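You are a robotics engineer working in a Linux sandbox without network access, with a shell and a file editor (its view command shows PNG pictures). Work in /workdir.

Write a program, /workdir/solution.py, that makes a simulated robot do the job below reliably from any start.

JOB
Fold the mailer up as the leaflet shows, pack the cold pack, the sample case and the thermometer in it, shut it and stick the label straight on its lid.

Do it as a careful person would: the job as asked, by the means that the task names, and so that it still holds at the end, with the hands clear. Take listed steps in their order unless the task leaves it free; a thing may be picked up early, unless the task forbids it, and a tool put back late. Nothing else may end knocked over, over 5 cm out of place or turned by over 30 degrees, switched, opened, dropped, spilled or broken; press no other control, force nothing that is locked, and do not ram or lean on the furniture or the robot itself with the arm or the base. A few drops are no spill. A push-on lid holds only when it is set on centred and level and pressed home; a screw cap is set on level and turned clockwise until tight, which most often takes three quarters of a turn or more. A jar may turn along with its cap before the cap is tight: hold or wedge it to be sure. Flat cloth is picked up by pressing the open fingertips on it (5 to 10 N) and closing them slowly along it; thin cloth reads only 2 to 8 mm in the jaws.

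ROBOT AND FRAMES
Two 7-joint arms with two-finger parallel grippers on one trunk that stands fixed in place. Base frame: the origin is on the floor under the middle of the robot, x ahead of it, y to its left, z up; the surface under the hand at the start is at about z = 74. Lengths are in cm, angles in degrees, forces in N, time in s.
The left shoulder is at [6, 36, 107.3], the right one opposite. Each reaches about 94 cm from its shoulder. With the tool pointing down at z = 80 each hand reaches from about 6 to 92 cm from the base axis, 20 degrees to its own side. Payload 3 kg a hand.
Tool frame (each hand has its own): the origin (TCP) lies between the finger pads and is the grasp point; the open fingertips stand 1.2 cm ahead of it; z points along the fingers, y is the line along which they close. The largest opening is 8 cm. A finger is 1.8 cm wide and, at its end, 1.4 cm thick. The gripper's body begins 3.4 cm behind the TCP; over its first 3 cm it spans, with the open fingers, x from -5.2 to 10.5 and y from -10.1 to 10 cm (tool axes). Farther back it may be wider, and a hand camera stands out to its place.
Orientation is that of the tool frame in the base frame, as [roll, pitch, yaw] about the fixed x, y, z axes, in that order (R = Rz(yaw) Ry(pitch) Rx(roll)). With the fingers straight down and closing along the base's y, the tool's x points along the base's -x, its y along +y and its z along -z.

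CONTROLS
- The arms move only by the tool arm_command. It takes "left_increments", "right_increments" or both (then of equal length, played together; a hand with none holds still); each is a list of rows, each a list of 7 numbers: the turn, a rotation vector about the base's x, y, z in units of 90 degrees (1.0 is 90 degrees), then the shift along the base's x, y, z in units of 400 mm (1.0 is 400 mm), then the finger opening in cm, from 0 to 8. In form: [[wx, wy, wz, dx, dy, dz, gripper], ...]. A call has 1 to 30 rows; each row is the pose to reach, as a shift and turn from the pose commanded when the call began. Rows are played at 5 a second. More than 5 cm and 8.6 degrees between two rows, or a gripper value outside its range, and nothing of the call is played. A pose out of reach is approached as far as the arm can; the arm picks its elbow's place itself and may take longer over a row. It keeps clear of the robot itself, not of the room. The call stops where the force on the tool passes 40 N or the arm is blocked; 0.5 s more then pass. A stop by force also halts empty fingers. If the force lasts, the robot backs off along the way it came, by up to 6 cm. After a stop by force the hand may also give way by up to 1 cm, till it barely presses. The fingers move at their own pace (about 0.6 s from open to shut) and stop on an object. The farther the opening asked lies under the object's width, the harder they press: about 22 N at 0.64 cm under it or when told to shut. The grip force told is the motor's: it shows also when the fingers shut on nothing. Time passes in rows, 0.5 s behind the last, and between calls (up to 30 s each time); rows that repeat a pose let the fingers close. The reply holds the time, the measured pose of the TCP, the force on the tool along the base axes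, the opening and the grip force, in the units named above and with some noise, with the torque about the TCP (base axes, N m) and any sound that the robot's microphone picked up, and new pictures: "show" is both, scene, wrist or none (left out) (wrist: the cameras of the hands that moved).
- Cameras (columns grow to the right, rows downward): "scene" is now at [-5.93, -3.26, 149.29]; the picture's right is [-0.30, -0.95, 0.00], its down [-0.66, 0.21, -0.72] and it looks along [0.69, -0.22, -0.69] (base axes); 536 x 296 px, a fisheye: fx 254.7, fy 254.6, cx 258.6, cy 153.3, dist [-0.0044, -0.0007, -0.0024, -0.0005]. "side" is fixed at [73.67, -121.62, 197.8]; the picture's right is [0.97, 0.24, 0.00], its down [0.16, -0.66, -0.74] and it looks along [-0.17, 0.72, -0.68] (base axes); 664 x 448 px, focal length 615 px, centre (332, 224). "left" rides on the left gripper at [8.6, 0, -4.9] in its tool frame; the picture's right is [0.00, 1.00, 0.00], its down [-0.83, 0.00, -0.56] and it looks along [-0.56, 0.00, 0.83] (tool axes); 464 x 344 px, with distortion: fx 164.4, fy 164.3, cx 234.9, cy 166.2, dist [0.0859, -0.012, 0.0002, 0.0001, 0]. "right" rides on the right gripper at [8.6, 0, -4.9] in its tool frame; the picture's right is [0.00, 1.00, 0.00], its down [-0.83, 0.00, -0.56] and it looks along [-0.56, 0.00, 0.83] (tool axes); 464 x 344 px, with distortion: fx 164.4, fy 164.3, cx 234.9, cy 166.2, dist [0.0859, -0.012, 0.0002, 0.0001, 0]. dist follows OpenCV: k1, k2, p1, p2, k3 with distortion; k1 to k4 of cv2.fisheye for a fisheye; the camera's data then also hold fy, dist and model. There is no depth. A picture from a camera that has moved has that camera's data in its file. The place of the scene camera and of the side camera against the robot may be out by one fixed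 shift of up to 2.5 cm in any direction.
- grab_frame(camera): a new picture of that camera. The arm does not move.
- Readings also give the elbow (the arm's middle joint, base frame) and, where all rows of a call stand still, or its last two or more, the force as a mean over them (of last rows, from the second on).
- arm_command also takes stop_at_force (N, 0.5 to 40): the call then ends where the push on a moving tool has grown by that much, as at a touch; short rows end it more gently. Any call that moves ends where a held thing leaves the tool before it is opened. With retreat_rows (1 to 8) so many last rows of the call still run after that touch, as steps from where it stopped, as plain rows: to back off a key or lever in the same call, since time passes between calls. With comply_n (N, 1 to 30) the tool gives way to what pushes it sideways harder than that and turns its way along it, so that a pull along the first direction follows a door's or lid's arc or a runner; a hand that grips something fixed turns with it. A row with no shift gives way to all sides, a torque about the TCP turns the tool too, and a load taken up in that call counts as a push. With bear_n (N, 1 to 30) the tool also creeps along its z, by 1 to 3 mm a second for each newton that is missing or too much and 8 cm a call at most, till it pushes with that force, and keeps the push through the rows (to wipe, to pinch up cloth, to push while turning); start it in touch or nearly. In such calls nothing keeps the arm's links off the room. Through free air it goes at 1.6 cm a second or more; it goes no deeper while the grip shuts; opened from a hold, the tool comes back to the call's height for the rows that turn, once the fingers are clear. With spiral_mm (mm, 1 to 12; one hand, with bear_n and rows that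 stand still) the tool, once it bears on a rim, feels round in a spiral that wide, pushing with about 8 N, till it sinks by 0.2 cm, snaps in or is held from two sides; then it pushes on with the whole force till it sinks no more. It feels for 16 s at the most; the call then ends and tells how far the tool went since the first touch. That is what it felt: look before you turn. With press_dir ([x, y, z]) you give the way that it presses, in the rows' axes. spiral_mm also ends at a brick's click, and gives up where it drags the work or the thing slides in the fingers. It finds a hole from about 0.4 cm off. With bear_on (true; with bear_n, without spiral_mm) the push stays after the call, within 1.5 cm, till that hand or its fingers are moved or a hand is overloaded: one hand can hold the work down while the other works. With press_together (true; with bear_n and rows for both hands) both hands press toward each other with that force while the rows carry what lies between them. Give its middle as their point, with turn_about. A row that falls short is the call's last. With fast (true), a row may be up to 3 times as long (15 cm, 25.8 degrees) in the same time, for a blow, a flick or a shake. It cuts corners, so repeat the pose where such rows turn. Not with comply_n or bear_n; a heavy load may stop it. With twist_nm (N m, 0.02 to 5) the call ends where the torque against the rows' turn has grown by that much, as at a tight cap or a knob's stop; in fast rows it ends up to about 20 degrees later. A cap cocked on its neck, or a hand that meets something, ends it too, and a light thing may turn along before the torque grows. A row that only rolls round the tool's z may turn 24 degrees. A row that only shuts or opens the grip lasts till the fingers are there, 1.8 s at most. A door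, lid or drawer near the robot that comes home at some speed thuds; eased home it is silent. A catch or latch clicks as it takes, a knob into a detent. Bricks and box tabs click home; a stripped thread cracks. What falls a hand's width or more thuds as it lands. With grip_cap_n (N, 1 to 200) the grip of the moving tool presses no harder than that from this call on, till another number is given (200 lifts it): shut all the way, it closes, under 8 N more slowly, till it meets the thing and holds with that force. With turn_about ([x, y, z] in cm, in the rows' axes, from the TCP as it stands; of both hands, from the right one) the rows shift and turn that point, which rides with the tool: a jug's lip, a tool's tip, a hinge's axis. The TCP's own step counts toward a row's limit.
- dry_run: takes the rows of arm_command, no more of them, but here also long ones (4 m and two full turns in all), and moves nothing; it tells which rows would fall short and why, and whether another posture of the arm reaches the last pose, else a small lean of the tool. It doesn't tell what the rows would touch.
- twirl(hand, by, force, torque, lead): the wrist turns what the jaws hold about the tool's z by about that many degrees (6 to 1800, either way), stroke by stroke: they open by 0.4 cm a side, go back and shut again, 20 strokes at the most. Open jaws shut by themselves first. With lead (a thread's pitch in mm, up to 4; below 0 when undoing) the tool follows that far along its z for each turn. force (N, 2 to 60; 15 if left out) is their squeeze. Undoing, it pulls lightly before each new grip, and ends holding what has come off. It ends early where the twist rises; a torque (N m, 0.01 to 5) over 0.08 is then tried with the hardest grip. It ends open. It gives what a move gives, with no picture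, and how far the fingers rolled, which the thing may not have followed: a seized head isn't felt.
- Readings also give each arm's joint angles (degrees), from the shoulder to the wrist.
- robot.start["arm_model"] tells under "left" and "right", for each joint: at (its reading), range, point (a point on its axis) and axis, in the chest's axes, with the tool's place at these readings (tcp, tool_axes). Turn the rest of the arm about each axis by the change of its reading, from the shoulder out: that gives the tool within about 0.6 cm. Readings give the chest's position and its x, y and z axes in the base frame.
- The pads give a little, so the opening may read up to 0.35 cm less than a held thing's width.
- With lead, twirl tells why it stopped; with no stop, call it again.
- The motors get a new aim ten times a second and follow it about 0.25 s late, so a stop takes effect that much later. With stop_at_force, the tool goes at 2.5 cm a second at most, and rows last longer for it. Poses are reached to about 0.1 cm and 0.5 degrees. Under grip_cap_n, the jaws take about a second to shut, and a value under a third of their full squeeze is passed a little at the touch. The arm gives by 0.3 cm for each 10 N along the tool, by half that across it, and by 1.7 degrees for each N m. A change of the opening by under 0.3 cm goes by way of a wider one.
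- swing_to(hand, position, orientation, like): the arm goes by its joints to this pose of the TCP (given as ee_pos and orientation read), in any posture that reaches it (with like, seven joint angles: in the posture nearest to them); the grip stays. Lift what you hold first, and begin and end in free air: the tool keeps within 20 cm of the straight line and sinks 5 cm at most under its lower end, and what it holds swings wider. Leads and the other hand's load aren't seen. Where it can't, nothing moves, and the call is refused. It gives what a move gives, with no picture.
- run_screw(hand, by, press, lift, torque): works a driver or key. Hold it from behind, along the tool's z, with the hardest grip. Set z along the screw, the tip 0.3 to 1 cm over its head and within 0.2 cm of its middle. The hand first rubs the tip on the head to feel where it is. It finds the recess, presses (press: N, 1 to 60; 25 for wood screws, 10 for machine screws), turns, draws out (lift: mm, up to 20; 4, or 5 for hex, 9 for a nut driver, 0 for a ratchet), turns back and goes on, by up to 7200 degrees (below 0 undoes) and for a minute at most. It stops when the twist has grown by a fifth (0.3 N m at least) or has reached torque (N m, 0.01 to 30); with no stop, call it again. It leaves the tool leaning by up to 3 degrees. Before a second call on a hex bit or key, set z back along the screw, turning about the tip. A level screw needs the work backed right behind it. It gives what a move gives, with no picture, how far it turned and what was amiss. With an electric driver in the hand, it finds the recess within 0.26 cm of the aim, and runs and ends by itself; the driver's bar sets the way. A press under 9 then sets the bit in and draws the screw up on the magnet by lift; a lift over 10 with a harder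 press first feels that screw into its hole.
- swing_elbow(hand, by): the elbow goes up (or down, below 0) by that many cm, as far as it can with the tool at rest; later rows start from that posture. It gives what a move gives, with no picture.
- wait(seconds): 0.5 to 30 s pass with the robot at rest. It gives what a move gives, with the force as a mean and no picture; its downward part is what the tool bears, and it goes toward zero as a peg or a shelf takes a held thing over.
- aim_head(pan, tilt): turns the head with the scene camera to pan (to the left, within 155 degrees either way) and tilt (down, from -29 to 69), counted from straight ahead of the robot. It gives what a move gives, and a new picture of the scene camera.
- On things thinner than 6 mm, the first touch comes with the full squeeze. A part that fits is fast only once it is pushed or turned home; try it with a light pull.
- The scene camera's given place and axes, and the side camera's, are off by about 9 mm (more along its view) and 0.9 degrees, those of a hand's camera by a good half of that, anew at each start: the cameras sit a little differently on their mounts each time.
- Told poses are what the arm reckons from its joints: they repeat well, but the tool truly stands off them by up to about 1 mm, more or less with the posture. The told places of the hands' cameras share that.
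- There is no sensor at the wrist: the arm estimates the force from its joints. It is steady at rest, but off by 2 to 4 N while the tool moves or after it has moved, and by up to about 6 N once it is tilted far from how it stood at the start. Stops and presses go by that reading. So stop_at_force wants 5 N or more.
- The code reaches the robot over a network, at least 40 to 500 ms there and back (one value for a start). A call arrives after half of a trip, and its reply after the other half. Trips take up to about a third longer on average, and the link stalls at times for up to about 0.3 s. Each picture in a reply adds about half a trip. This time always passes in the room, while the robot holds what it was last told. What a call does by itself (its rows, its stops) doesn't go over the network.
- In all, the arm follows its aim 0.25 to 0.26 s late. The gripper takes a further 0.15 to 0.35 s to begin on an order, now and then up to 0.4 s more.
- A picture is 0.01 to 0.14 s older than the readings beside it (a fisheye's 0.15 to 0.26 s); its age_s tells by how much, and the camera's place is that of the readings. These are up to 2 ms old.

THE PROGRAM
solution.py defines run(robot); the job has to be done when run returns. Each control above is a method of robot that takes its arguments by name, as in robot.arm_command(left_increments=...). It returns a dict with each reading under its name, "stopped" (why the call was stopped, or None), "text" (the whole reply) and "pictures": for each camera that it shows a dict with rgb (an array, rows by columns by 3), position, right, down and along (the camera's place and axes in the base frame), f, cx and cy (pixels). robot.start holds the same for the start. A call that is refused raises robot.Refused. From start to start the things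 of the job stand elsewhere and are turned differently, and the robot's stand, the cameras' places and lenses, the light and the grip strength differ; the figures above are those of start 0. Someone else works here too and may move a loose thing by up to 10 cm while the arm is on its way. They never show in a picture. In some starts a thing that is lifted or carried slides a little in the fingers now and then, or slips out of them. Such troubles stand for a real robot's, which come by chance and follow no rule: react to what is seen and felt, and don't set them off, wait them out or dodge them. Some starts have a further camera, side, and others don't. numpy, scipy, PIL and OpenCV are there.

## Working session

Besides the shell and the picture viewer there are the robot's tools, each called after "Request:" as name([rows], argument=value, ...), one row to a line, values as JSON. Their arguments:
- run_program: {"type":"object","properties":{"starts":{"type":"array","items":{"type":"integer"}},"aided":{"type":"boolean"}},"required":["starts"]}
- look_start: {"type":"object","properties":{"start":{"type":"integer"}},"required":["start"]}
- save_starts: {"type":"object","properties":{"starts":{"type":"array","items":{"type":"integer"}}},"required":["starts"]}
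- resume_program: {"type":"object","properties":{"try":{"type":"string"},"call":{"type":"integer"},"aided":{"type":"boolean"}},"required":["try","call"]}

Start 0 reads:
clock: 0.0
left_ee_pos: [49.47, 38.87, 104.04]
left_orientation: [-180.0, 0.0, 180.0]
left_contact_force: [0.0, 0.0, 0.0]
left_torque: [0.0, 0.0, 0.0]
left_opening: 8.01
left_grip_force: 0.1
left_joint angles: [-3.8, -17.2, 0.0, 142.0, 0.0, 55.1, -3.8]
left_elbow: [4.5, 35.89, 139.89]
right_ee_pos: [50.65, -8.46, 99.94]
right_orientation: [-180.0, 0.0, 180.0]
right_contact_force: [0.0, 0.0, 0.0]
right_torque: [0.0, 0.0, 0.0]
right_opening: 8.01
right_grip_force: 0.1
right_joint angles: [27.5, 1.0, 4.2, 128.6, -0.1, 50.4, 31.7]
right_elbow: [13.49, -31.41, 138.69]
chest position: [-0.0, -0.02, 107.29]
chest axes: [[1.0, -0.0002, 0.0], [0.0002, 1.0, 0.0], [0.0, 0.0, 1.0]]
head pan, tilt: [-17.3, 43.6]
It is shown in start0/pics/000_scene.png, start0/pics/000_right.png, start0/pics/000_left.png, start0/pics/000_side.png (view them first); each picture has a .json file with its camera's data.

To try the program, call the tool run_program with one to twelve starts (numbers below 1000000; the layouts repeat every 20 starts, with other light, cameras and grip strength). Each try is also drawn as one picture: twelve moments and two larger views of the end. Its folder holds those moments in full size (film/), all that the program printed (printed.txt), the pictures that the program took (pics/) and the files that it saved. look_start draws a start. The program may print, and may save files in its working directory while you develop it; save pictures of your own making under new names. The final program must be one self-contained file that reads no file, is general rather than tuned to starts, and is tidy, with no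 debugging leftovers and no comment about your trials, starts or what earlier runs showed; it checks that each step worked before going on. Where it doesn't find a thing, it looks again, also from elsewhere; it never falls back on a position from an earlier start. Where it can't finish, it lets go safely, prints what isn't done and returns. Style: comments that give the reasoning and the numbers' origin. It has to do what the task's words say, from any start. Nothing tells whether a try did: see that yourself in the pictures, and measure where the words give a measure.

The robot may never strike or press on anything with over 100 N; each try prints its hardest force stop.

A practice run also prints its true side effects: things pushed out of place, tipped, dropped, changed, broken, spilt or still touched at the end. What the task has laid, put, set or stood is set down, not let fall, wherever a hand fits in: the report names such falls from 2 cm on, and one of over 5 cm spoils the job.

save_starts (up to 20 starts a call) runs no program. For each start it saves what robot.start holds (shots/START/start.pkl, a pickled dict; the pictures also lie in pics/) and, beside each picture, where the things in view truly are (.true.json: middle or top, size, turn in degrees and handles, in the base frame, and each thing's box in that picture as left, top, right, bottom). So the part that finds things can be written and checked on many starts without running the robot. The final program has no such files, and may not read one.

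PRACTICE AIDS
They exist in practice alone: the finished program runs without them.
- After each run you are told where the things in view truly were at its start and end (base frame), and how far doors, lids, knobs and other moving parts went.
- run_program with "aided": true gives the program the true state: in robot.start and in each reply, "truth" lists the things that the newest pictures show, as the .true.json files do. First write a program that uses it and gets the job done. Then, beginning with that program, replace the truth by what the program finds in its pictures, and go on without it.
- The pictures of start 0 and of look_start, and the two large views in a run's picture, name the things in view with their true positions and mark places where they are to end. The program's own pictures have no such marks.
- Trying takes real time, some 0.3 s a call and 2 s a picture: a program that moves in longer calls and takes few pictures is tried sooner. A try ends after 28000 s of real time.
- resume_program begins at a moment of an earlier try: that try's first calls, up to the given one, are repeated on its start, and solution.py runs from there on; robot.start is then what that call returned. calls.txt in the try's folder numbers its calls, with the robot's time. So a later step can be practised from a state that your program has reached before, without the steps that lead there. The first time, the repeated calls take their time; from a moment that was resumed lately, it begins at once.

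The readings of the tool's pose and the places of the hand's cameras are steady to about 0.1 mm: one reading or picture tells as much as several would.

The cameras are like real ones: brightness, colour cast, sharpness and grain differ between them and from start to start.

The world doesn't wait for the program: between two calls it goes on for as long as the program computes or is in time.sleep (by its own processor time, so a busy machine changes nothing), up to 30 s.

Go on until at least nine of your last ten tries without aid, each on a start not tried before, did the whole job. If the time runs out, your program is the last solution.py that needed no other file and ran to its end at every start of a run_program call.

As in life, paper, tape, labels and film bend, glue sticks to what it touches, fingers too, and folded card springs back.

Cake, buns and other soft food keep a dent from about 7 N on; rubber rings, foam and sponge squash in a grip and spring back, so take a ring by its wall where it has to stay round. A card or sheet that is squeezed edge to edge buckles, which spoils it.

```bash
cd /workdir; ls -laR . | head -50; for f in start0/pics/*.json; do echo $f; cat $f; echo; done; nproc; free -g
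```

```text
.:
total 16
drwxr-xr-x  4 agent agent 4096 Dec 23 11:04 .
drwxr-xr-x 22 root  root  4096 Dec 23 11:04 ..
drwxr-xr-x  2 agent agent 4096 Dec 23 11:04 pics
drwxr-xr-x  3 agent agent 4096 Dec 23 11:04 start0

./pics:
total 8
drwxr-xr-x 2 agent agent 4096 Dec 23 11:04 .
drwxr-xr-x 4 agent agent 4096 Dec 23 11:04 ..

./start0:
total 12
drwxr-xr-x 3 agent agent 4096 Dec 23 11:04 .
drwxr-xr-x 4 agent agent 4096 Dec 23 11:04 ..
drwxr-xr-x 2 agent agent 4096 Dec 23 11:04 pics

./start0/pics:
total 1124
drwxr-xr-x 2 agent agent   4096 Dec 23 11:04 .
drwxr-xr-x 3 agent agent   4096 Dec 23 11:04 ..
-rw-r--r-- 1 agent agent    272 Jan  1  1970 000_left.json
-rw-r--r-- 1 agent agent 201124 Jan  1  1970 000_left.png
-rw-r--r-- 1 agent agent    272 Jan  1  1970 000_right.json
-rw-r--r-- 1 agent agent 235879 Jan  1  1970 000_right.png
-rw-r--r-- 1 agent agent    276 Jan  1  1970 000_scene.json
-rw-r--r-- 1 agent agent 262464 Jan  1  1970 000_scene.png
-rw-r--r-- 1 agent agent    195 Jan  1  1970 000_side.json
-rw-r--r-- 1 agent agent 417564 Jan  1  1970 000_side.png
start0/pics/000_left.json
{"position": [40.88, 38.89, 108.96], "right": [0.0013, 1.0, -0.0005], "down": [0.8274, -0.0008, 0.5615], "along": [0.5615, -0.0012, -0.8274], "f": 164.4, "cx": 234.9, "cy": 166.2, "fy": 164.3, "dist": [0.0859, -0.012, 0.0002, 0.0001, 0], "model": "radial", "age_s": 0.048}
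start0/pics/000_right.json
{"position": [42.05, -8.53, 104.82], "right": [0.0013, 1.0, -0.0004], "down": [0.8278, -0.0008, 0.5609], "along": [0.5609, -0.0011, -0.8278], "f": 164.4, "cx": 234.9, "cy": 166.2, "fy": 164.3, "dist": [0.0859, -0.012, 0.0002, 0.0001, 0], "model": "radial", "age_s": 0.023}
start0/pics/000_scene.json
{"position": [-5.93, -3.26, 149.29], "right": [-0.2977, -0.9547, 0.0], "down": [-0.6589, 0.2054, -0.7236], "along": [0.6908, -0.2154, -0.6902], "f": 254.7, "cx": 258.6, "cy": 153.3, "fy": 254.6, "dist": [-0.0044, -0.0007, -0.0024, -0.0005], "model": "fisheye", "age_s": 0.195}
start0/pics/000_side.json
{"position": [73.67, -121.62, 197.8], "right": [0.9716, 0.2367, 0.0], "down": [0.1598, -0.6559, -0.7378], "along": [-0.1746, 0.7168, -0.6751], "f": 615.4, "cx": 332.0, "cy": 224.0, "age_s": 0.07}
2
               total        used        free      shared  buff/cache   available
Mem:               3           0           3           0           0           3
Swap:              0           0           0
```

View /workdir/start0/pics/000_scene.png

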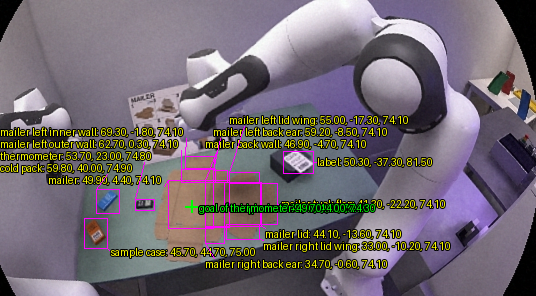

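View /workdir/start0/pics/000_right.png

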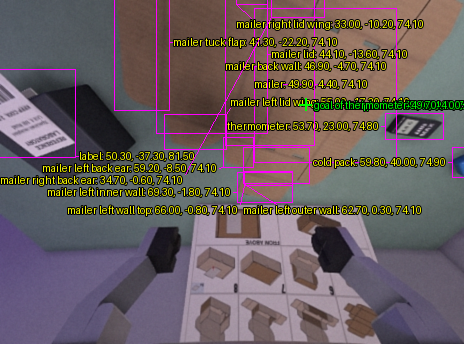

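View /workdir/start0/pics/000_left.png

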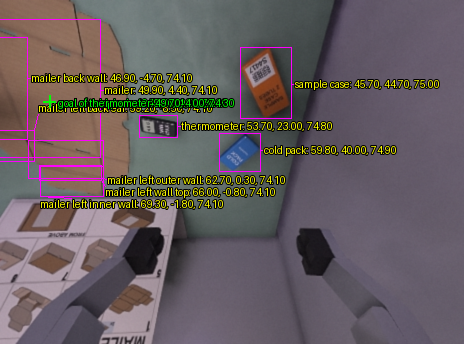

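View /workdir/start0/pics/000_side.png

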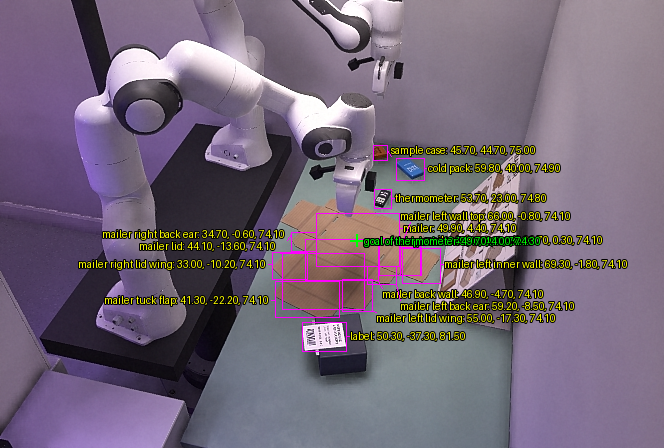

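Request:
save_starts(starts=[0,1,2,3,4,5,6,7,8,9])

```text
shots/0: start.pkl, pics/000_scene.true.json, pics/000_right.true.json, pics/000_left.true.json, pics/000_side.true.json
shots/1: start.pkl, pics/000_scene.true.json, pics/000_right.true.json, pics/000_left.true.json, pics/000_side.true.json
shots/2: start.pkl, pics/000_scene.true.json, pics/000_right.true.json, pics/000_left.true.json, pics/000_side.true.json
shots/3: start.pkl, pics/000_scene.true.json, pics/000_right.true.json, pics/000_left.true.json, pics/000_side.true.json
shots/4: start.pkl, pics/000_scene.true.json, pics/000_right.true.json, pics/000_left.true.json, pics/000_side.true.json
shots/5: start.pkl, pics/000_scene.true.json, pics/000_right.true.json, pics/000_left.true.json, pics/000_side.true.json
shots/6: start.pkl, pics/000_scene.true.json, pics/000_right.true.json, pics/000_left.true.json, pics/000_side.true.json
shots/7: start.pkl, pics/000_scene.true.json, pics/000_right.true.json, pics/000_left.true.json, pics/000_side.true.json
shots/8: start.pkl, pics/000_scene.true.json, pics/000_right.true.json, pics/000_left.true.json, pics/000_side.true.json
shots/9: start.pkl, pics/000_scene.true.json, pics/000_right.true.json, pics/000_left.true.json, pics/000_side.true.json
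```

```bash
cd /workdir; ls -la shots/0 shots/0/pics; cat shots/0/pics/000_scene.true.json; echo; python3 -c "
import pickle
d=pickle.load(open('shots/0/start.pkl','rb'))
for k,v in d.items():
    if k=='pictures':
        for c,p in v.items():
            print(c,{kk:(vv if kk!='rgb' else vv.shape) for kk,vv in p.items()})
    else: print(k,v)
"; python3 -c "import cv2,scipy,numpy,sys;print(cv2.__version__,scipy.__version__,numpy.__version__,sys.version)"; pip list 2>/dev/null
```

```text
shots/0:
total 2292
drwxr-xr-x  3 agent agent    4096 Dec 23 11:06 .
drwxr-xr-x 12 agent agent    4096 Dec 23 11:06 ..
drwxr-xr-x  2 agent agent    4096 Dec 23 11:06 pics
-rw-r--r--  1 agent agent 2331475 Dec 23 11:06 start.pkl

shots/0/pics:
total 1100
drwxr-xr-x 2 agent agent   4096 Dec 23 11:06 .
drwxr-xr-x 3 agent agent   4096 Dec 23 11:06 ..
-rw-r--r-- 1 agent agent    272 Jan  1  1970 000_left.json
-rw-r--r-- 1 agent agent 192515 Jan  1  1970 000_left.png
-rw-r--r-- 1 agent agent   2993 Jan  1  1970 000_left.true.json
-rw-r--r-- 1 agent agent    272 Jan  1  1970 000_right.json
-rw-r--r-- 1 agent agent 220854 Jan  1  1970 000_right.png
-rw-r--r-- 1 agent agent   3138 Jan  1  1970 000_right.true.json
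-rw-r--r-- 1 agent agent    276 Jan  1  1970 000_scene.json
-rw-r--r-- 1 agent agent 252758 Jan  1  1970 000_scene.png
-rw-r--r-- 1 agent agent   3144 Jan  1  1970 000_scene.true.json
-rw-r--r-- 1 agent agent    195 Jan  1  1970 000_side.json
-rw-r--r-- 1 agent agent 413173 Jan  1  1970 000_side.png
-rw-r--r-- 1 agent agent   3175 Jan  1  1970 000_side.true.json
{"time_s": 0.0, "things": [{"name": "mailer", "centre": [49.9, 4.4, 74.1], "size": [20.6, 12.8, 0.3], "yaw": 162.0, "tilt": 0, "foot_top_z": [74.0, 74.3], "box": [168, 180, 213, 228]}, {"name": "cold pack", "centre": [59.8, 40.0, 74.9], "size": [5.0, 9.0, 1.8], "yaw": -135.0, "tilt": 0, "foot_top_z": [74.0, 75.8], "box": [96, 189, 119, 213]}, {"name": "mailer inside", "top": [49.7, 4.0, 74.3], "size": [16.2, 10.1], "yaw": 162.0}, {"name": "sample case", "centre": [45.7, 44.7, 75.0], "size": [5.2, 10.0, 2.0], "yaw": -59.0, "tilt": 0, "foot_top_z": [74.0, 76.0], "box": [84, 218, 107, 248]}, {"name": "thermometer", "centre": [53.7, 23.0, 74.8], "size": [3.2, 7.0, 1.6], "yaw": 170.0, "tilt": 0, "foot_top_z": [74.0, 75.6], "box": [135, 199, 154, 210]}, {"name": "label", "centre": [50.3, -37.3, 81.5], "size": [7.0, 9.5, 0.0], "yaw": -69.0, "tilt": 0, "foot_top_z": [81.4, 81.6], "box": [283, 151, 313, 173]}, {"name": "mailer back wall", "centre": [46.9, -4.7, 74.1], "moves": "turns", "axis": [-0.95, 0.31, 0.0], "pivot": [47.9, -1.7, 74.1], "now": -0.0, "shut_open": [90.0, 0.0], "box": [205, 180, 229, 227]}, {"name": "mailer lid", "centre": [44.1, -13.6, 74.1], "moves": "turns", "axis": [-0.95, 0.31, 0.0], "pivot": [46.0, -7.7, 74.1], "now": 0.0, "shut_open": [90.0, 0.0], "box": [224, 182, 261, 226]}, {"name": "mailer left back ear", "centre": [59.2, -8.5, 74.1], "handles": [[61.6, -8.8, 74.1]], "moves": "turns", "axis":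 [-0.31, -0.95, 0.0], "pivot": [56.4, -7.8, 74.1], "now": 0.0, "shut_open": [90.0, 0.0], "box": [213, 170, 227, 182]}, {"name": "mailer left lid wing", "centre": [55.0, -17.3, 74.1], "handles": [[56.7, -19.3, 74.1]], "moves": "turns", "axis": [-0.31, -0.95, 0.0], "pivot": [52.9, -16.3, 74.1], "now": 0.0, "shut_open": [90.0, 0.0], "box": [229, 172, 259, 183]}, {"name": "mailer left outer wall", "centre": [62.7, 0.3, 74.1], "moves": "turns", "axis": [-0.31, -0.95, 0.0], "pivot": [59.7, 1.3, 74.1], "now": 0.0, "shut_open": [90.0, 0.0], "box": [181, 169, 215, 182]}, {"name": "mailer tuck flap", "centre": [41.3, -22.2, 74.1], "handles": [[40.7, -24.1, 74.1]], "moves": "turns", "axis": [-0.95, 0.31, 0.0], "pivot": [42.2, -19.5, 74.1], "now": -0.0, "shut_open": [90.0, 0.0], "box": [260, 183, 277, 224]}, {"name": "mailer left wall top", "centre": [66.0, -0.8, 74.1], "moves": "turns", "axis": [-0.31, -0.95, 0.0], "pivot": [65.7, -0.7, 74.1], "now": 0.0, "shut_open": [90.0, 0.0]}, {"name": "mailer right lid wing", "centre": [33.0, -10.2, 74.1], "handles": [[30.5, -10.8, 74.1]], "moves": "turns", "axis": [0.31, 0.95, 0.0], "pivot": [35.4, -10.6, 74.1], "now": 0.0, "shut_open": [90.0, 0.0], "box": [226, 224, 259, 239]}, {"name": "mailer right back ear", "centre": [34.7, -0.6, 74.1], "handles": [[32.6, 0.5, 74.1]], "moves": "turns", "axis": [0.31, 0.95, 0.0], "pivot": [37.4, -1.7, 74.1], "now": 0.0, "shut_open": [90.0, 0.0], "box": [205, 226, 224, 243]}, {"name": "mailer left inner wall", "centre": [69.3, -1.8, 74.1], "handles": [[71.5, -2.5, 74.1]], "moves": "turns", "axis": [-0.31, -0.95, 0.0], "pivot": [66.3, -0.9, 74.1], "now": 0.0, "shut_open": [90.0, 0.0], "box": [185, 156, 214, 168]}]}
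stopped None
text clock: 0.0
left_ee_pos: [49.47, 38.87, 104.04]
left_orientation: [-180.0, 0.0, 180.0]
left_contact_force: [0.0, 0.0, 0.0]
left_torque: [0.0, 0.0, 0.0]
left_opening: 8.01
left_grip_force: 0.1
left_joint angles: [-3.8, -17.2, 0.0, 142.0, 0.0, 55.1, -3.8]
left_elbow: [4.5, 35.89, 139.89]
right_ee_pos: [50.65, -8.46, 99.94]
right_orientation: [-180.0, 0.0, 180.0]
right_contact_force: [0.0, 0.0, 0.0]
right_torque: [0.0, 0.0, 0.0]
right_opening: 8.01
right_grip_force: 0.1
right_joint angles: [27.5, 1.0, 4.2, 128.6, -0.1, 50.4, 31.7]
right_elbow: [13.49, -31.41, 138.69]
chest position: [-0.0, -0.02, 107.29]
chest axes: [[1.0, -0.0002, 0.0], [0.0002, 1.0, 0.0], [0.0, 0.0, 1.0]]
head pan, tilt: [-17.3, 43.6]
clock 0.0
left_ee_pos [49.47, 38.87, 104.04]
left_orientation [-180.0, 0.0, 180.0]
left_contact_force [0.0, 0.0, 0.0]
left_torque [0.0, 0.0, 0.0]
left_opening 8.01
left_grip_force 0.1
left_joint angles [-3.8, -17.2, 0.0, 142.0, 0.0, 55.1, -3.8]
left_elbow [4.5, 35.89, 139.89]
right_ee_pos [50.65, -8.46, 99.94]
right_orientation [-180.0, 0.0, 180.0]
right_contact_force [0.0, 0.0, 0.0]
right_torque [0.0, 0.0, 0.0]
right_opening 8.01
right_grip_force 0.1
right_joint angles [27.5, 1.0, 4.2, 128.6, -0.1, 50.4, 31.7]
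right_elbow [13.49, -31.41, 138.69]
chest position [-0.0, -0.02, 107.29]
chest axes [[1.0, -0.0002, 0.0], [0.0002, 1.0, 0.0], [0.0, 0.0, 1.0]]
head pan, tilt [-17.3, 43.6]
scene {'position': array([ -5.93,  -3.26, 149.29]), 'right': array([-0.2977, -0.9547,  0.    ]), 'down': array([-0.6589,  0.2054, -0.7236]), 'along': array([ 0.6908, -0.2154, -0.6902]), 'f': 254.7, 'cx': 258.6, 'cy': 153.3, 'fy': 254.6, 'dist': array([-0.0044, -0.0007, -0.0024, -0.0005]), 'model': 'fisheye', 'age_s': 0.195, 'rgb': (296, 536, 3)}
right {'position': array([ 42.05,  -8.53, 104.82]), 'right': array([ 1.3e-03,  1.0e+00, -4.0e-04]), 'down': array([ 8.278e-01, -8.000e-04,  5.609e-01]), 'along': array([ 0.5609, -0.0011, -0.8278]), 'f': 164.4, 'cx': 234.9, 'cy': 166.2, 'fy': 164.3, 'dist': array([ 0.0859, -0.012 ,  0.0002,  0.0001,  0.    ]), 'model': 'radial', 'age_s': 0.023, 'rgb': (344, 464, 3)}
left {'position': array([ 40.88,  38.89, 108.96]), 'right': array([ 1.3e-03,  1.0e+00, -5.0e-04]), 'down': array([ 8.274e-01, -8.000e-04,  5.615e-01]), 'along': array([ 0.5615, -0.0012, -0.8274]), 'f': 164.4, 'cx': 234.9, 'cy': 166.2, 'fy': 164.3, 'dist': array([ 0.0859, -0.012 ,  0.0002,  0.0001,  0.    ]), 'model': 'radial', 'age_s': 0.048, 'rgb': (344, 464, 3)}
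side {'position': array([  73.67, -121.62,  197.8 ]), 'right': array([0.9716, 0.2367, 0.    ]), 'down': array([ 0.1598, -0.6559, -0.7378]), 'along': array([-0.1746,  0.7168, -0.6751]), 'f': 615.4, 'cx': 332.0, 'cy': 224.0, 'age_s': 0.07, 'rgb': (448, 664, 3)}
arm_model {'left': {'at': [-3.82, -17.2, 0.04, 142.05, 0.01, 55.15, -3.8], 'range': [[-164.0, 164.0], [-99.0, 99.0], [-164.0, 164.0], [6.0, 174.0], [-164.0, 164.0], [-33.0, 179.0], [-209.0, 119.0]], 'point': [[6.0, 36.0, 0.0], [6.0, 36.0, 0.0], [-3.32, 35.38, 30.19], [4.54, 35.9, 32.63], [40.69, 38.29, 17.45], [40.69, 38.29, 17.45], [49.47, 38.87, 6.75]], 'axis': [[0.0, 0.0, -1.0], [-0.0666, 0.9978, 0.0], [0.295, 0.0197, -0.9553], [-0.066, 0.9978, 0.0002], [-0.8188, -0.0543, 0.5714], [-0.0661, 0.9978, 0.0001], [0.0, -0.0001, 1.0]], 'slides': [False, False, False, False, False, False, False], 'tcp': [49.47, 38.88, -3.25], 'tool_axes': [[-1.0, 0.0001, 0.0], [0.0001, 1.0, 0.0001], [0.0, 0.0001, -1.0]]}, 'right': {'at': [27.53, 1.02, 4.16, 128.56, -0.08, 50.45, 31.75], 'range': [[-164.0, 164.0], [-99.0, 99.0], [-164.0, 164.0], [6.0, 174.0], [-164.0, 164.0], [-33.0, 179.0], [-209.0, 119.0]], 'point': [[6.0, -36.0, 0.0], [6.0, -36.0, 0.0], [6.5, -35.74, 31.6], [13.52, -31.41, 31.45], [43.16, -13.08, 13.35], [43.16, -13.08, 13.35], [50.64, -8.45, 2.64]], 'axis': [[0.0, 0.0, 1.0], [-0.4623, 0.8867, 0.0], [0.0157, 0.0082, 0.9998], [-0.5253, 0.8509, 0.0013], [0.6555, 0.4056, -0.637], [-0.5261, 0.8504, 0.0002], [-0.0004, 0.0, -1.0]], 'slides': [False, False, False, False, False, False, False], 'tcp': [50.64, -8.45, -7.36], 'tool_axes': [[-1.0, 0.0001, 0.0004], [0.0001, 1.0, 0.0], [-0.0004, 0.0, -1.0]]}}
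4.12.0 1.16.1 2.3.5 3.13.15 (main, Aug  5 2026, 12:25:43) [GCC 15.3.0]
```

```bash
cd /workdir; python3 -c "
import json,glob,pickle
for s in range(10):
    d=pickle.load(open(f'shots/{s}/start.pkl','rb'))
    print('START',s,d['left_ee_pos'],d['right_ee_pos'],d['chest position'],d['head pan, tilt'],list(d['pictures']))
    T={}
    for f in glob.glob(f'shots/{s}/pics/*.true.json'):
        for t in json.load(open(f))['things']:
            t.pop('box',None);T[t['name']]=t
    for n,t in T.items():
        if s<3 or 'moves' not in t: print('  ',t)
"
python3 -c "
from PIL import Image
import glob
for s in range(10):
    ims=[Image.open(f'/workdir/shots/{s}/pics/000_{c}.png') for c in ['scene','side','left','right']]
    W=Image.new('RGB',(1400,900))
    W.paste(ims[0],(0,0));W.paste(ims[1],(700,0));W.paste(ims[2],(0,450));W.paste(ims[3],(700,450))
    W.save(f'/workdir/pics/s{s}.png')
    print([i.size for i in ims])
"
```

```text
START 0 [49.47, 38.87, 104.04] [50.65, -8.46, 99.94] [-0.0, -0.02, 107.29] [-17.3, 43.6] ['scene', 'right', 'left', 'side']
   {'name': 'mailer', 'centre': [49.9, 4.4, 74.1], 'size': [20.6, 12.8, 0.3], 'yaw': 162.0, 'tilt': 0, 'foot_top_z': [74.0, 74.3]}
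   {'name': 'cold pack', 'centre': [59.8, 40.0, 74.9], 'size': [5.0, 9.0, 1.8], 'yaw': -135.0, 'tilt': 0, 'foot_top_z': [74.0, 75.8]}
   {'name': 'mailer inside', 'top': [49.7, 4.0, 74.3], 'size': [16.2, 10.1], 'yaw': 162.0}
   {'name': 'sample case', 'centre': [45.7, 44.7, 75.0], 'size': [5.2, 10.0, 2.0], 'yaw': -59.0, 'tilt': 0, 'foot_top_z': [74.0, 76.0]}
   {'name': 'thermometer', 'centre': [53.7, 23.0, 74.8], 'size': [3.2, 7.0, 1.6], 'yaw': 170.0, 'tilt': 0, 'foot_top_z': [74.0, 75.6]}
   {'name': 'label', 'centre': [50.3, -37.3, 81.5], 'size': [7.0, 9.5, 0.0], 'yaw': -69.0, 'tilt': 0, 'foot_top_z': [81.4, 81.6]}
   {'name': 'mailer back wall', 'centre': [46.9, -4.7, 74.1], 'moves': 'turns', 'axis': [-0.95, 0.31, 0.0], 'pivot': [47.9, -1.7, 74.1], 'now': -0.0, 'shut_open': [90.0, 0.0]}
   {'name': 'mailer lid', 'centre': [44.1, -13.6, 74.1], 'moves': 'turns', 'axis': [-0.95, 0.31, 0.0], 'pivot': [46.0, -7.7, 74.1], 'now': 0.0, 'shut_open': [90.0, 0.0]}
   {'name': 'mailer left back ear', 'centre': [59.2, -8.5, 74.1], 'handles': [[61.6, -8.8, 74.1]], 'moves': 'turns', 'axis': [-0.31, -0.95, 0.0], 'pivot': [56.4, -7.8, 74.1], 'now': 0.0, 'shut_open': [90.0, 0.0]}
   {'name': 'mailer left lid wing', 'centre': [55.0, -17.3, 74.1], 'handles': [[56.7, -19.3, 74.1]], 'moves': 'turns', 'axis': [-0.31, -0.95, 0.0], 'pivot': [52.9, -16.3, 74.1], 'now': 0.0, 'shut_open': [90.0, 0.0]}
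   {'name': 'mailer left outer wall', 'centre': [62.7, 0.3, 74.1], 'moves': 'turns', 'axis': [-0.31, -0.95, 0.0], 'pivot': [59.7, 1.3, 74.1], 'now': 0.0, 'shut_open': [90.0, 0.0]}
   {'name': 'mailer tuck flap', 'centre': [41.3, -22.2, 74.1], 'handles': [[40.7, -24.1, 74.1]], 'moves': 'turns', 'axis': [-0.95, 0.31, 0.0], 'pivot': [42.2, -19.5, 74.1], 'now': -0.0, 'shut_open': [90.0, 0.0]}
   {'name': 'mailer left wall top', 'centre': [66.0, -0.8, 74.1], 'moves': 'turns', 'axis': [-0.31, -0.95, 0.0], 'pivot': [65.7, -0.7, 74.1], 'now': 0.0, 'shut_open': [90.0, 0.0]}
   {'name': 'mailer right lid wing', 'centre': [33.0, -10.2, 74.1], 'handles': [[30.5, -10.8, 74.1]], 'moves': 'turns', 'axis': [0.31, 0.95, 0.0], 'pivot': [35.4, -10.6, 74.1], 'now': 0.0, 'shut_open': [90.0, 0.0]}
   {'name': 'mailer right back ear', 'centre': [34.7, -0.6, 74.1], 'handles': [[32.6, 0.5, 74.1]], 'moves': 'turns', 'axis': [0.31, 0.95, 0.0], 'pivot': [37.4, -1.7, 74.1], 'now': 0.0, 'shut_open': [90.0, 0.0]}
   {'name': 'mailer left inner wall', 'centre': [69.3, -1.8, 74.1], 'handles': [[71.5, -2.5, 74.1]], 'moves': 'turns', 'axis': [-0.31, -0.95, 0.0], 'pivot': [66.3, -0.9, 74.1], 'now': 0.0, 'shut_open': [90.0, 0.0]}
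START 1 [46.7, 39.36, 102.89] [63.67, -12.13, 100.7] [0.01, 0.01, 107.3] [12.3, 47.4] ['scene', 'right', 'left', 'side']
   {'name': 'mailer', 'centre': [39.5, -2.0, 74.1], 'size': [20.6, 12.8, 0.3], 'yaw': -118.0, 'tilt': 0, 'foot_top_z': [74.0, 74.3]}
   {'name': 'cold pack', 'centre': [60.0, 33.9, 74.9], 'size': [5.0, 9.0, 1.8], 'yaw': 33.0, 'tilt': 0, 'foot_top_z': [74.0, 75.8]}
   {'name': 'mailer inside', 'top': [39.8, -2.2, 74.3], 'size': [16.2, 10.1], 'yaw': -118.0}
   {'name': 'sample case', 'centre': [40.0, 28.3, 75.0], 'size': [5.2, 10.0, 2.0], 'yaw': -10.0, 'tilt': 0, 'foot_top_z': [74.0, 76.0]}
   {'name': 'thermometer', 'centre': [44.4, 43.6, 74.8], 'size': [3.2, 7.0, 1.6], 'yaw': 95.0, 'tilt': 0, 'foot_top_z': [74.0, 75.6]}
   {'name': 'label', 'centre': [51.1, -34.4, 81.5], 'size': [7.0, 9.5, 0.0], 'yaw': -114.0, 'tilt': 0, 'foot_top_z': [81.4, 81.6]}
   {'name': 'mailer tuck flap', 'centre': [64.1, -15.3, 74.1], 'handles': [[65.9, -16.2, 74.1]], 'moves': 'turns', 'axis': [-0.47, -0.88, 0.0], 'pivot': [61.6, -13.9, 74.1], 'now': -0.0, 'shut_open': [90.0, 0.0]}
   {'name': 'mailer lid', 'centre': [56.2, -11.0, 74.1], 'moves': 'turns', 'axis': [-0.47, -0.88, 0.0], 'pivot': [50.7, -8.0, 74.1], 'now': -0.0, 'shut_open': [90.0, 0.0]}
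   {'name': 'mailer left lid wing', 'centre': [61.7, -0.9, 74.1], 'handles': [[64.0, 0.5, 74.1]], 'moves': 'turns', 'axis': [0.88, -0.47, 0.0], 'pivot': [60.4, -2.8, 74.1], 'now': 0.0, 'shut_open': [90.0, 0.0]}
   {'name': 'mailer leaflet', 'centre': [84.6, 0.0, 87.3], 'size': [42.0, 19.3, 26.5], 'yaw': -90.0, 'tilt': 0, 'foot_top_z': [74.0, 100.5]}
   {'name': 'mailer right lid wing', 'centre': [50.8, -21.2, 74.1], 'handles': [[50.9, -23.8, 74.1]], 'moves': 'turns', 'axis': [-0.88, 0.47, 0.0], 'pivot': [51.7, -19.0, 74.1], 'now': 0.0, 'shut_open': [90.0, 0.0]}
   {'name': 'mailer back wall', 'centre': [47.9, -6.5, 74.1], 'moves': 'turns', 'axis': [-0.47, -0.88, 0.0], 'pivot': [45.1, -5.0, 74.1], 'now': -0.0, 'shut_open': [90.0, 0.0]}
   {'name': 'mailer left back ear', 'centre': [53.9, 4.9, 74.1], 'handles': [[54.6, 7.1, 74.1]], 'moves': 'turns', 'axis': [0.88, -0.47, 0.0], 'pivot': [52.7, 2.2, 74.1], 'now': 0.0, 'shut_open': [90.0, 0.0]}
   {'name': 'label feeder', 'centre': [54.3, -35.8, 77.7], 'size': [12.0, 11.8, 7.5], 'yaw': -114.0, 'tilt': 0, 'foot_top_z': [74.0, 81.5]}
   {'name': 'mailer right back ear', 'centre': [41.7, -17.8, 74.1], 'handles': [[40.2, -19.7, 74.1]], 'moves': 'turns', 'axis': [-0.88, 0.47, 0.0], 'pivot': [43.2, -15.4, 74.1], 'now': 0.0, 'shut_open': [90.0, 0.0]}
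   {'name': 'mailer left inner wall', 'centre': [49.2, 16.0, 74.1], 'handles': [[50.3, 18.0, 74.1]], 'moves': 'turns', 'axis': [0.88, -0.47, 0.0], 'pivot': [47.7, 13.2, 74.1], 'now': 0.0, 'shut_open': [90.0, 0.0]}
START 2 [46.97, 33.83, 105.9] [63.7, -18.77, 101.53] [-0.02, 0.01, 107.3] [20.8, 56.9] ['scene', 'right', 'left', 'side']
   {'name': 'mailer', 'centre': [52.9, -2.4, 74.1], 'size': [20.6, 12.8, 0.3], 'yaw': -90.0, 'tilt': 0, 'foot_top_z': [74.0, 74.3]}
   {'name': 'cold pack', 'centre': [56.8, 33.9, 74.9], 'size': [5.0, 9.0, 1.8], 'yaw': 95.0, 'tilt': 0, 'foot_top_z': [74.0, 75.8]}
   {'name': 'mailer inside', 'top': [53.3, -2.4, 74.3], 'size': [16.2, 10.1], 'yaw': -90.0}
   {'name': 'sample case', 'centre': [69.3, 25.7, 75.0], 'size': [5.2, 10.0, 2.0], 'yaw': -29.0, 'tilt': 0, 'foot_top_z': [74.0, 76.0]}
   {'name': 'thermometer', 'centre': [67.8, 41.1, 74.8], 'size': [3.2, 7.0, 1.6], 'yaw': 145.0, 'tilt': 0, 'foot_top_z': [74.0, 75.6]}
   {'name': 'label', 'centre': [60.2, -29.9, 81.5], 'size': [7.0, 9.5, 0.0], 'yaw': -124.0, 'tilt': 0, 'foot_top_z': [81.4, 81.6]}
   {'name': 'label feeder', 'centre': [63.1, -31.9, 77.7], 'size': [12.0, 11.8, 7.5], 'yaw': -124.0, 'tilt': 0, 'foot_top_z': [74.0, 81.5]}
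   {'name': 'mailer right back ear', 'centre': [62.2, -15.3, 74.1], 'handles': [[61.8, -17.6, 74.1]], 'moves': 'turns', 'axis': [-1.0, 0.01, 0.0], 'pivot': [62.4, -12.4, 74.1], 'now': 0.0, 'shut_open': [90.0, 0.0]}
   {'name': 'mailer right lid wing', 'centre': [71.9, -14.1, 74.1], 'handles': [[73.2, -16.3, 74.1]], 'moves': 'turns', 'axis': [-1.0, 0.01, 0.0], 'pivot': [71.6, -11.7, 74.1], 'now': 0.0, 'shut_open': [90.0, 0.0]}
   {'name': 'mailer right wall top', 'centre': [52.8, -19.3, 74.1], 'moves': 'turns', 'axis': [-1.0, 0.01, 0.0], 'pivot': [52.8, -19.0, 74.1], 'now': 0.0, 'shut_open': [90.0, 0.0]}
   {'name': 'mailer right outer wall', 'centre': [52.8, -15.9, 74.1], 'moves': 'turns', 'axis': [-1.0, 0.01, 0.0], 'pivot': [52.8, -12.7, 74.1], 'now': 0.0, 'shut_open': [90.0, 0.0]}
   {'name': 'mailer right inner wall', 'centre': [52.7, -22.8, 74.1], 'handles': [[52.7, -25.1, 74.1]], 'moves': 'turns', 'axis': [-1.0, 0.01, 0.0], 'pivot': [52.8, -19.7, 74.1], 'now': 0.0, 'shut_open': [90.0, 0.0]}
   {'name': 'mailer back wall', 'centre': [62.4, -2.4, 74.1], 'moves': 'turns', 'axis': [-0.01, -1.0, 0.0], 'pivot': [59.3, -2.4, 74.1], 'now': -0.0, 'shut_open': [90.0, 0.0]}
   {'name': 'mailer lid', 'centre': [71.8, -2.5, 74.1], 'moves': 'turns', 'axis': [-0.01, -1.0, 0.0], 'pivot': [65.6, -2.4, 74.1], 'now': -0.0, 'shut_open': [90.0, 0.0]}
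   {'name': 'mailer right front ear', 'centre': [43.4, -15.1, 74.1], 'handles': [[43.7, -17.5, 74.1]], 'moves': 'turns', 'axis': [-1.0, 0.01, 0.0], 'pivot': [43.2, -12.3, 74.1], 'now': -0.0, 'shut_open': [90.0, 0.0]}
   {'name': 'mailer left inner wall', 'centre': [53.0, 18.1, 74.1], 'handles': [[53.1, 20.4, 74.1]], 'moves': 'turns', 'axis': [1.0, -0.01, 0.0], 'pivot': [53.0, 15.0, 74.1], 'now': 0.0, 'shut_open': [90.0, 0.0]}
START 3 [46.4, 27.53, 103.36] [64.75, -16.62, 106.67] [-0.0, 0.0, 107.31] [15.1, 45.1] ['scene', 'right', 'left', 'side']
   {'name': 'mailer', 'centre': [53.0, -7.0, 74.1], 'size': [20.6, 12.8, 0.3], 'yaw': 91.0, 'tilt': 0, 'foot_top_z': [74.0, 74.3]}
   {'name': 'cold pack', 'centre': [58.0, 27.2, 74.9], 'size': [5.0, 9.0, 1.8], 'yaw': -149.0, 'tilt': 0, 'foot_top_z': [74.0, 75.8]}
   {'name': 'mailer inside', 'top': [52.6, -7.0, 74.3], 'size': [16.2, 10.1], 'yaw': 91.0}
   {'name': 'sample case', 'centre': [40.2, 41.2, 75.0], 'size': [5.2, 10.0, 2.0], 'yaw': -103.0, 'tilt': 0, 'foot_top_z': [74.0, 76.0]}
   {'name': 'thermometer', 'centre': [38.9, 20.8, 74.8], 'size': [3.2, 7.0, 1.6], 'yaw': -99.0, 'tilt': 0, 'foot_top_z': [74.0, 75.6]}
   {'name': 'label', 'centre': [35.3, -35.4, 81.5], 'size': [7.0, 9.5, 0.0], 'yaw': -125.0, 'tilt': 0, 'foot_top_z': [81.4, 81.6]}
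   {'name': 'mailer leaflet', 'centre': [77.0, 4.7, 87.3], 'size': [42.0, 19.3, 26.5], 'yaw': -88.0, 'tilt': 0, 'foot_top_z': [74.0, 100.5]}
START 4 [57.92, 33.27, 99.03] [52.77, -14.36, 98.05] [-0.01, 0.02, 107.3] [-13.1, 38.2] ['scene', 'right', 'left', 'side']
   {'name': 'mailer', 'centre': [38.1, -4.2, 74.1], 'size': [20.6, 12.8, 0.3], 'yaw': -112.0, 'tilt': 0, 'foot_top_z': [74.0, 74.3]}
   {'name': 'cold pack', 'centre': [60.7, 26.3, 74.9], 'size': [5.0, 9.0, 1.8], 'yaw': -154.0, 'tilt': 0, 'foot_top_z': [74.0, 75.8]}
   {'name': 'mailer inside', 'top': [38.5, -4.4, 74.3], 'size': [16.2, 10.1], 'yaw': -112.0}
   {'name': 'sample case', 'centre': [42.6, 44.2, 75.0], 'size': [5.2, 10.0, 2.0], 'yaw': 91.0, 'tilt': 0, 'foot_top_z': [74.0, 76.0]}
   {'name': 'thermometer', 'centre': [42.0, 27.4, 74.8], 'size': [3.2, 7.0, 1.6], 'yaw': 145.0, 'tilt': 0, 'foot_top_z': [74.0, 75.6]}
   {'name': 'label', 'centre': [57.4, -38.0, 81.5], 'size': [7.0, 9.5, 0.0], 'yaw': -80.0, 'tilt': 0, 'foot_top_z': [81.4, 81.6]}
   {'name': 'label feeder', 'centre': [60.9, -37.4, 77.7], 'size': [12.0, 11.8, 7.5], 'yaw': -80.0, 'tilt': 0, 'foot_top_z': [74.0, 81.5]}
START 5 [48.67, 36.6, 107.4] [48.2, -5.36, 98.21] [0.0, 0.02, 107.32] [25.3, 35.6] ['scene', 'right', 'left', 'side']
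   {'name': 'mailer', 'centre': [37.0, -1.4, 74.1], 'size': [20.6, 12.8, 0.3], 'yaw': -85.0, 'tilt': 0, 'foot_top_z': [74.0, 74.3]}
   {'name': 'cold pack', 'centre': [48.1, 35.5, 74.9], 'size': [5.0, 9.0, 1.8], 'yaw': -144.0, 'tilt': 0, 'foot_top_z': [74.0, 75.8]}
   {'name': 'mailer inside', 'top': [37.4, -1.4, 74.3], 'size': [16.2, 10.1], 'yaw': -85.0}
   {'name': 'sample case', 'centre': [34.5, 32.2, 75.0], 'size': [5.2, 10.0, 2.0], 'yaw': -101.0, 'tilt': 0, 'foot_top_z': [74.0, 76.0]}
   {'name': 'thermometer', 'centre': [57.7, 28.6, 74.8], 'size': [3.2, 7.0, 1.6], 'yaw': -161.0, 'tilt': 0, 'foot_top_z': [74.0, 75.6]}
   {'name': 'label', 'centre': [60.8, -24.7, 81.5], 'size': [7.0, 9.5, 0.0], 'yaw': -81.0, 'tilt': 0, 'foot_top_z': [81.4, 81.6]}
START 6 [47.22, 29.68, 108.24] [62.78, -13.78, 105.14] [-0.01, -0.0, 107.29] [3.3, 42.0] ['scene', 'right', 'left', 'side']
   {'name': 'mailer', 'centre': [52.3, -3.5, 74.1], 'size': [20.6, 12.8, 0.3], 'yaw': -109.0, 'tilt': 0, 'foot_top_z': [74.0, 74.3]}
   {'name': 'cold pack', 'centre': [63.7, 27.9, 74.9], 'size': [5.0, 9.0, 1.8], 'yaw': -93.0, 'tilt': 0, 'foot_top_z': [74.0, 75.8]}
   {'name': 'mailer inside', 'top': [52.6, -3.6, 74.3], 'size': [16.2, 10.1], 'yaw': -109.0}
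   {'name': 'sample case', 'centre': [43.5, 34.8, 75.0], 'size': [5.2, 10.0, 2.0], 'yaw': -151.0, 'tilt': 0, 'foot_top_z': [74.0, 76.0]}
   {'name': 'thermometer', 'centre': [54.0, 37.6, 74.8], 'size': [3.2, 7.0, 1.6], 'yaw': -82.0, 'tilt': 0, 'foot_top_z': [74.0, 75.6]}
   {'name': 'label', 'centre': [63.7, -34.1, 81.5], 'size': [7.0, 9.5, 0.0], 'yaw': -110.0, 'tilt': 0, 'foot_top_z': [81.4, 81.6]}
   {'name': 'label feeder', 'centre': [67.0, -35.3, 77.7], 'size': [12.0, 11.8, 7.5], 'yaw': -110.0, 'tilt': 0, 'foot_top_z': [74.0, 81.5]}
START 7 [40.01, 34.28, 105.38] [52.16, -4.05, 105.24] [0.01, 0.0, 107.31] [17.3, 59.0] ['scene', 'right', 'left', 'side']
   {'name': 'mailer', 'centre': [33.6, -3.5, 74.1], 'size': [20.6, 12.8, 0.3], 'yaw': -101.0, 'tilt': 0, 'foot_top_z': [74.0, 74.3]}
   {'name': 'cold pack', 'centre': [55.7, 29.5, 74.9], 'size': [5.0, 9.0, 1.8], 'yaw': 17.0, 'tilt': 0, 'foot_top_z': [74.0, 75.8]}
   {'name': 'mailer inside', 'top': [34.0, -3.5, 74.3], 'size': [16.2, 10.1], 'yaw': -101.0}
   {'name': 'sample case', 'centre': [29.1, 49.3, 75.0], 'size': [5.2, 10.0, 2.0], 'yaw': -103.0, 'tilt': 0, 'foot_top_z': [74.0, 76.0]}
   {'name': 'thermometer', 'centre': [27.1, 37.9, 74.8], 'size': [3.2, 7.0, 1.6], 'yaw': 59.0, 'tilt': 0, 'foot_top_z': [74.0, 75.6]}
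   {'name': 'label', 'centre': [35.0, -34.9, 81.5], 'size': [7.0, 9.5, 0.0], 'yaw': -88.0, 'tilt': 0, 'foot_top_z': [81.4, 81.6]}
   {'name': 'mailer leaflet', 'centre': [79.6, 0.0, 87.3], 'size': [42.0, 19.3, 26.5], 'yaw': -90.0, 'tilt': 0, 'foot_top_z': [74.0, 100.5]}
START 8 [41.92, 34.83, 100.66] [62.26, -15.15, 105.62] [0.0, -0.01, 107.3] [13.2, 44.8] ['scene', 'right', 'left', 'side']
   {'name': 'mailer', 'centre': [37.8, -4.3, 74.1], 'size': [20.6, 12.8, 0.3], 'yaw': -78.0, 'tilt': 0, 'foot_top_z': [74.0, 74.3]}
   {'name': 'cold pack', 'centre': [33.5, 32.3, 74.9], 'size': [5.0, 9.0, 1.8], 'yaw': 127.0, 'tilt': 0, 'foot_top_z': [74.0, 75.8]}
   {'name': 'mailer inside', 'top': [38.2, -4.2, 74.3], 'size': [16.2, 10.1], 'yaw': -78.0}
   {'name': 'sample case', 'centre': [51.3, 37.5, 75.0], 'size': [5.2, 10.0, 2.0], 'yaw': -67.0, 'tilt': 0, 'foot_top_z': [74.0, 76.0]}
   {'name': 'thermometer', 'centre': [43.9, 47.2, 74.8], 'size': [3.2, 7.0, 1.6], 'yaw': -26.0, 'tilt': 0, 'foot_top_z': [74.0, 75.6]}
   {'name': 'label', 'centre': [60.2, -28.3, 81.5], 'size': [7.0, 9.5, 0.0], 'yaw': -61.0, 'tilt': 0, 'foot_top_z': [81.4, 81.6]}
   {'name': 'label feeder', 'centre': [63.3, -26.6, 77.7], 'size': [12.0, 11.8, 7.5], 'yaw': -61.0, 'tilt': 0, 'foot_top_z': [74.0, 81.5]}
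   {'name': 'mailer leaflet', 'centre': [85.2, 1.9, 87.3], 'size': [42.0, 19.3, 26.5], 'yaw': -90.0, 'tilt': 0, 'foot_top_z': [74.0, 100.5]}
START 9 [50.94, 26.08, 99.37] [53.33, -18.26, 97.9] [-0.0, 0.01, 107.29] [16.9, 49.2] ['scene', 'right', 'left', 'side']
   {'name': 'mailer', 'centre': [51.7, -2.7, 74.1], 'size': [20.6, 12.8, 0.3], 'yaw': -85.0, 'tilt': 0, 'foot_top_z': [74.0, 74.3]}
   {'name': 'cold pack', 'centre': [73.6, 22.5, 74.9], 'size': [5.0, 9.0, 1.8], 'yaw': -68.0, 'tilt': 0, 'foot_top_z': [74.0, 75.8]}
   {'name': 'mailer inside', 'top': [52.1, -2.6, 74.3], 'size': [16.2, 10.1], 'yaw': -85.0}
   {'name': 'sample case', 'centre': [61.6, 32.1, 75.0], 'size': [5.2, 10.0, 2.0], 'yaw': -71.0, 'tilt': 0, 'foot_top_z': [74.0, 76.0]}
   {'name': 'thermometer', 'centre': [43.3, 40.1, 74.8], 'size': [3.2, 7.0, 1.6], 'yaw': -149.0, 'tilt': 0, 'foot_top_z': [74.0, 75.6]}
   {'name': 'label', 'centre': [49.9, -40.9, 81.5], 'size': [7.0, 9.5, 0.0], 'yaw': -92.0, 'tilt': 0, 'foot_top_z': [81.4, 81.6]}
[(536, 296), (664, 448), (464, 344), (464, 344)]
[(536, 296), (664, 448), (464, 344), (464, 344)]
[(536, 296), (664, 448), (464, 344), (464, 344)]
[(536, 296), (664, 448), (464, 344), (464, 344)]
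[(536, 296), (664, 448), (464, 344), (464, 344)]
[(536, 296), (664, 448), (464, 344), (464, 344)]
[(536, 296), (664, 448), (464, 344), (464, 344)]
[(536, 296), (664, 448), (464, 344), (464, 344)]
[(536, 296), (664, 448), (464, 344), (464, 344)]
[(536, 296), (664, 448), (464, 344), (464, 344)]
```

View /workdir/pics/s0.png

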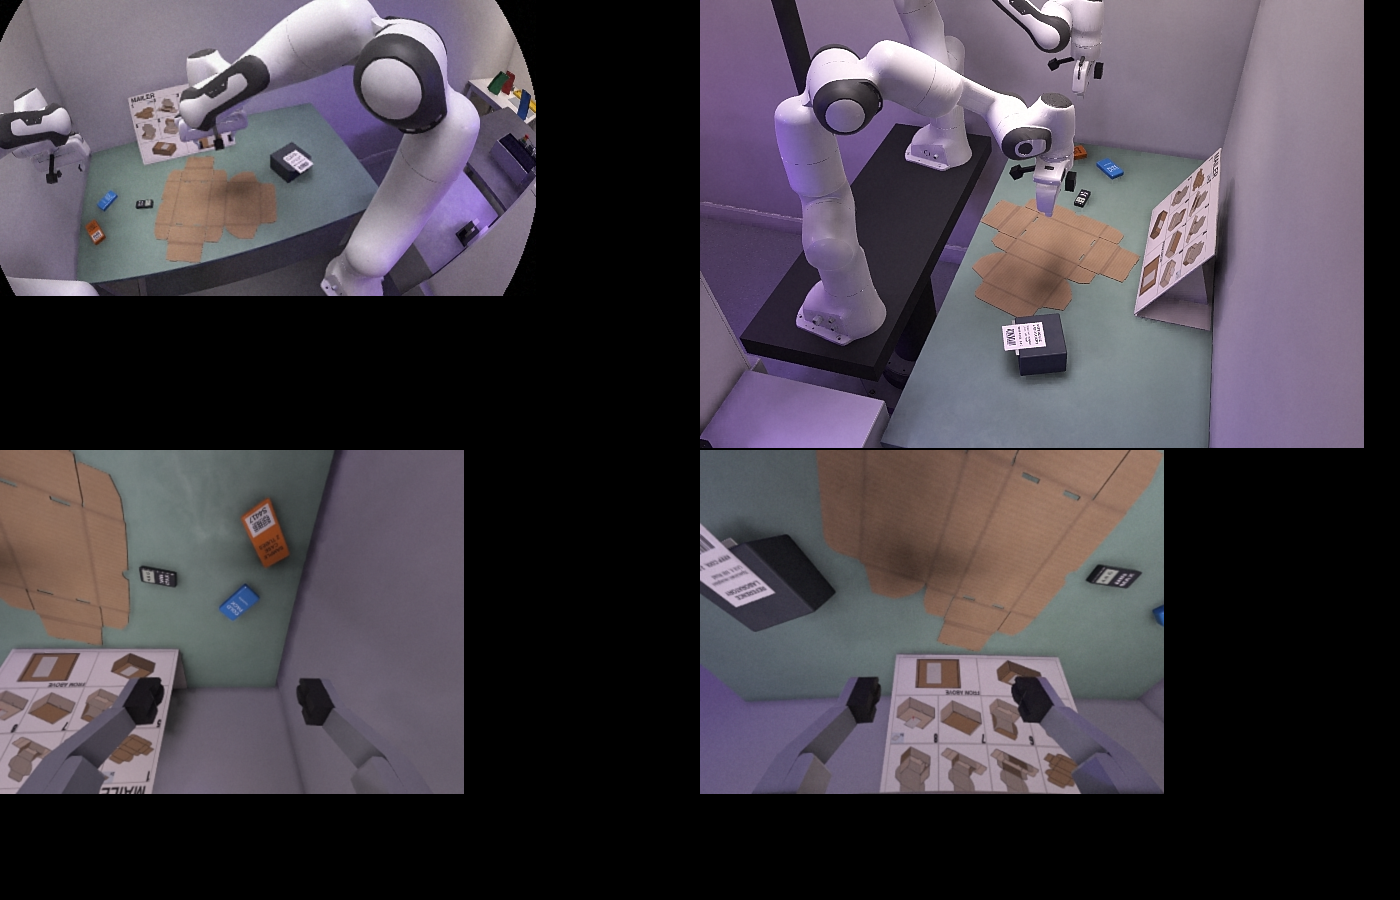

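Request:
save_starts(starts=[10,11,12,13,14,15,16,17,18,19])

```text
shots/10: start.pkl, pics/000_scene.true.json, pics/000_right.true.json, pics/000_left.true.json, pics/000_side.true.json
shots/11: start.pkl, pics/000_scene.true.json, pics/000_right.true.json, pics/000_left.true.json, pics/000_side.true.json
shots/12: start.pkl, pics/000_scene.true.json, pics/000_right.true.json, pics/000_left.true.json, pics/000_side.true.json
shots/13: start.pkl, pics/000_scene.true.json, pics/000_right.true.json, pics/000_left.true.json, pics/000_side.true.json
shots/14: start.pkl, pics/000_scene.true.json, pics/000_right.true.json, pics/000_left.true.json, pics/000_side.true.json
shots/15: start.pkl, pics/000_scene.true.json, pics/000_right.true.json, pics/000_left.true.json, pics/000_side.true.json
shots/16: start.pkl, pics/000_scene.true.json, pics/000_right.true.json, pics/000_left.true.json, pics/000_side.true.json
shots/17: start.pkl, pics/000_scene.true.json, pics/000_right.true.json, pics/000_left.true.json, pics/000_side.true.json
shots/18: start.pkl, pics/000_scene.true.json, pics/000_right.true.json, pics/000_left.true.json, pics/000_side.true.json
shots/19: start.pkl, pics/000_scene.true.json, pics/000_right.true.json, pics/000_left.true.json, pics/000_side.true.json
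```

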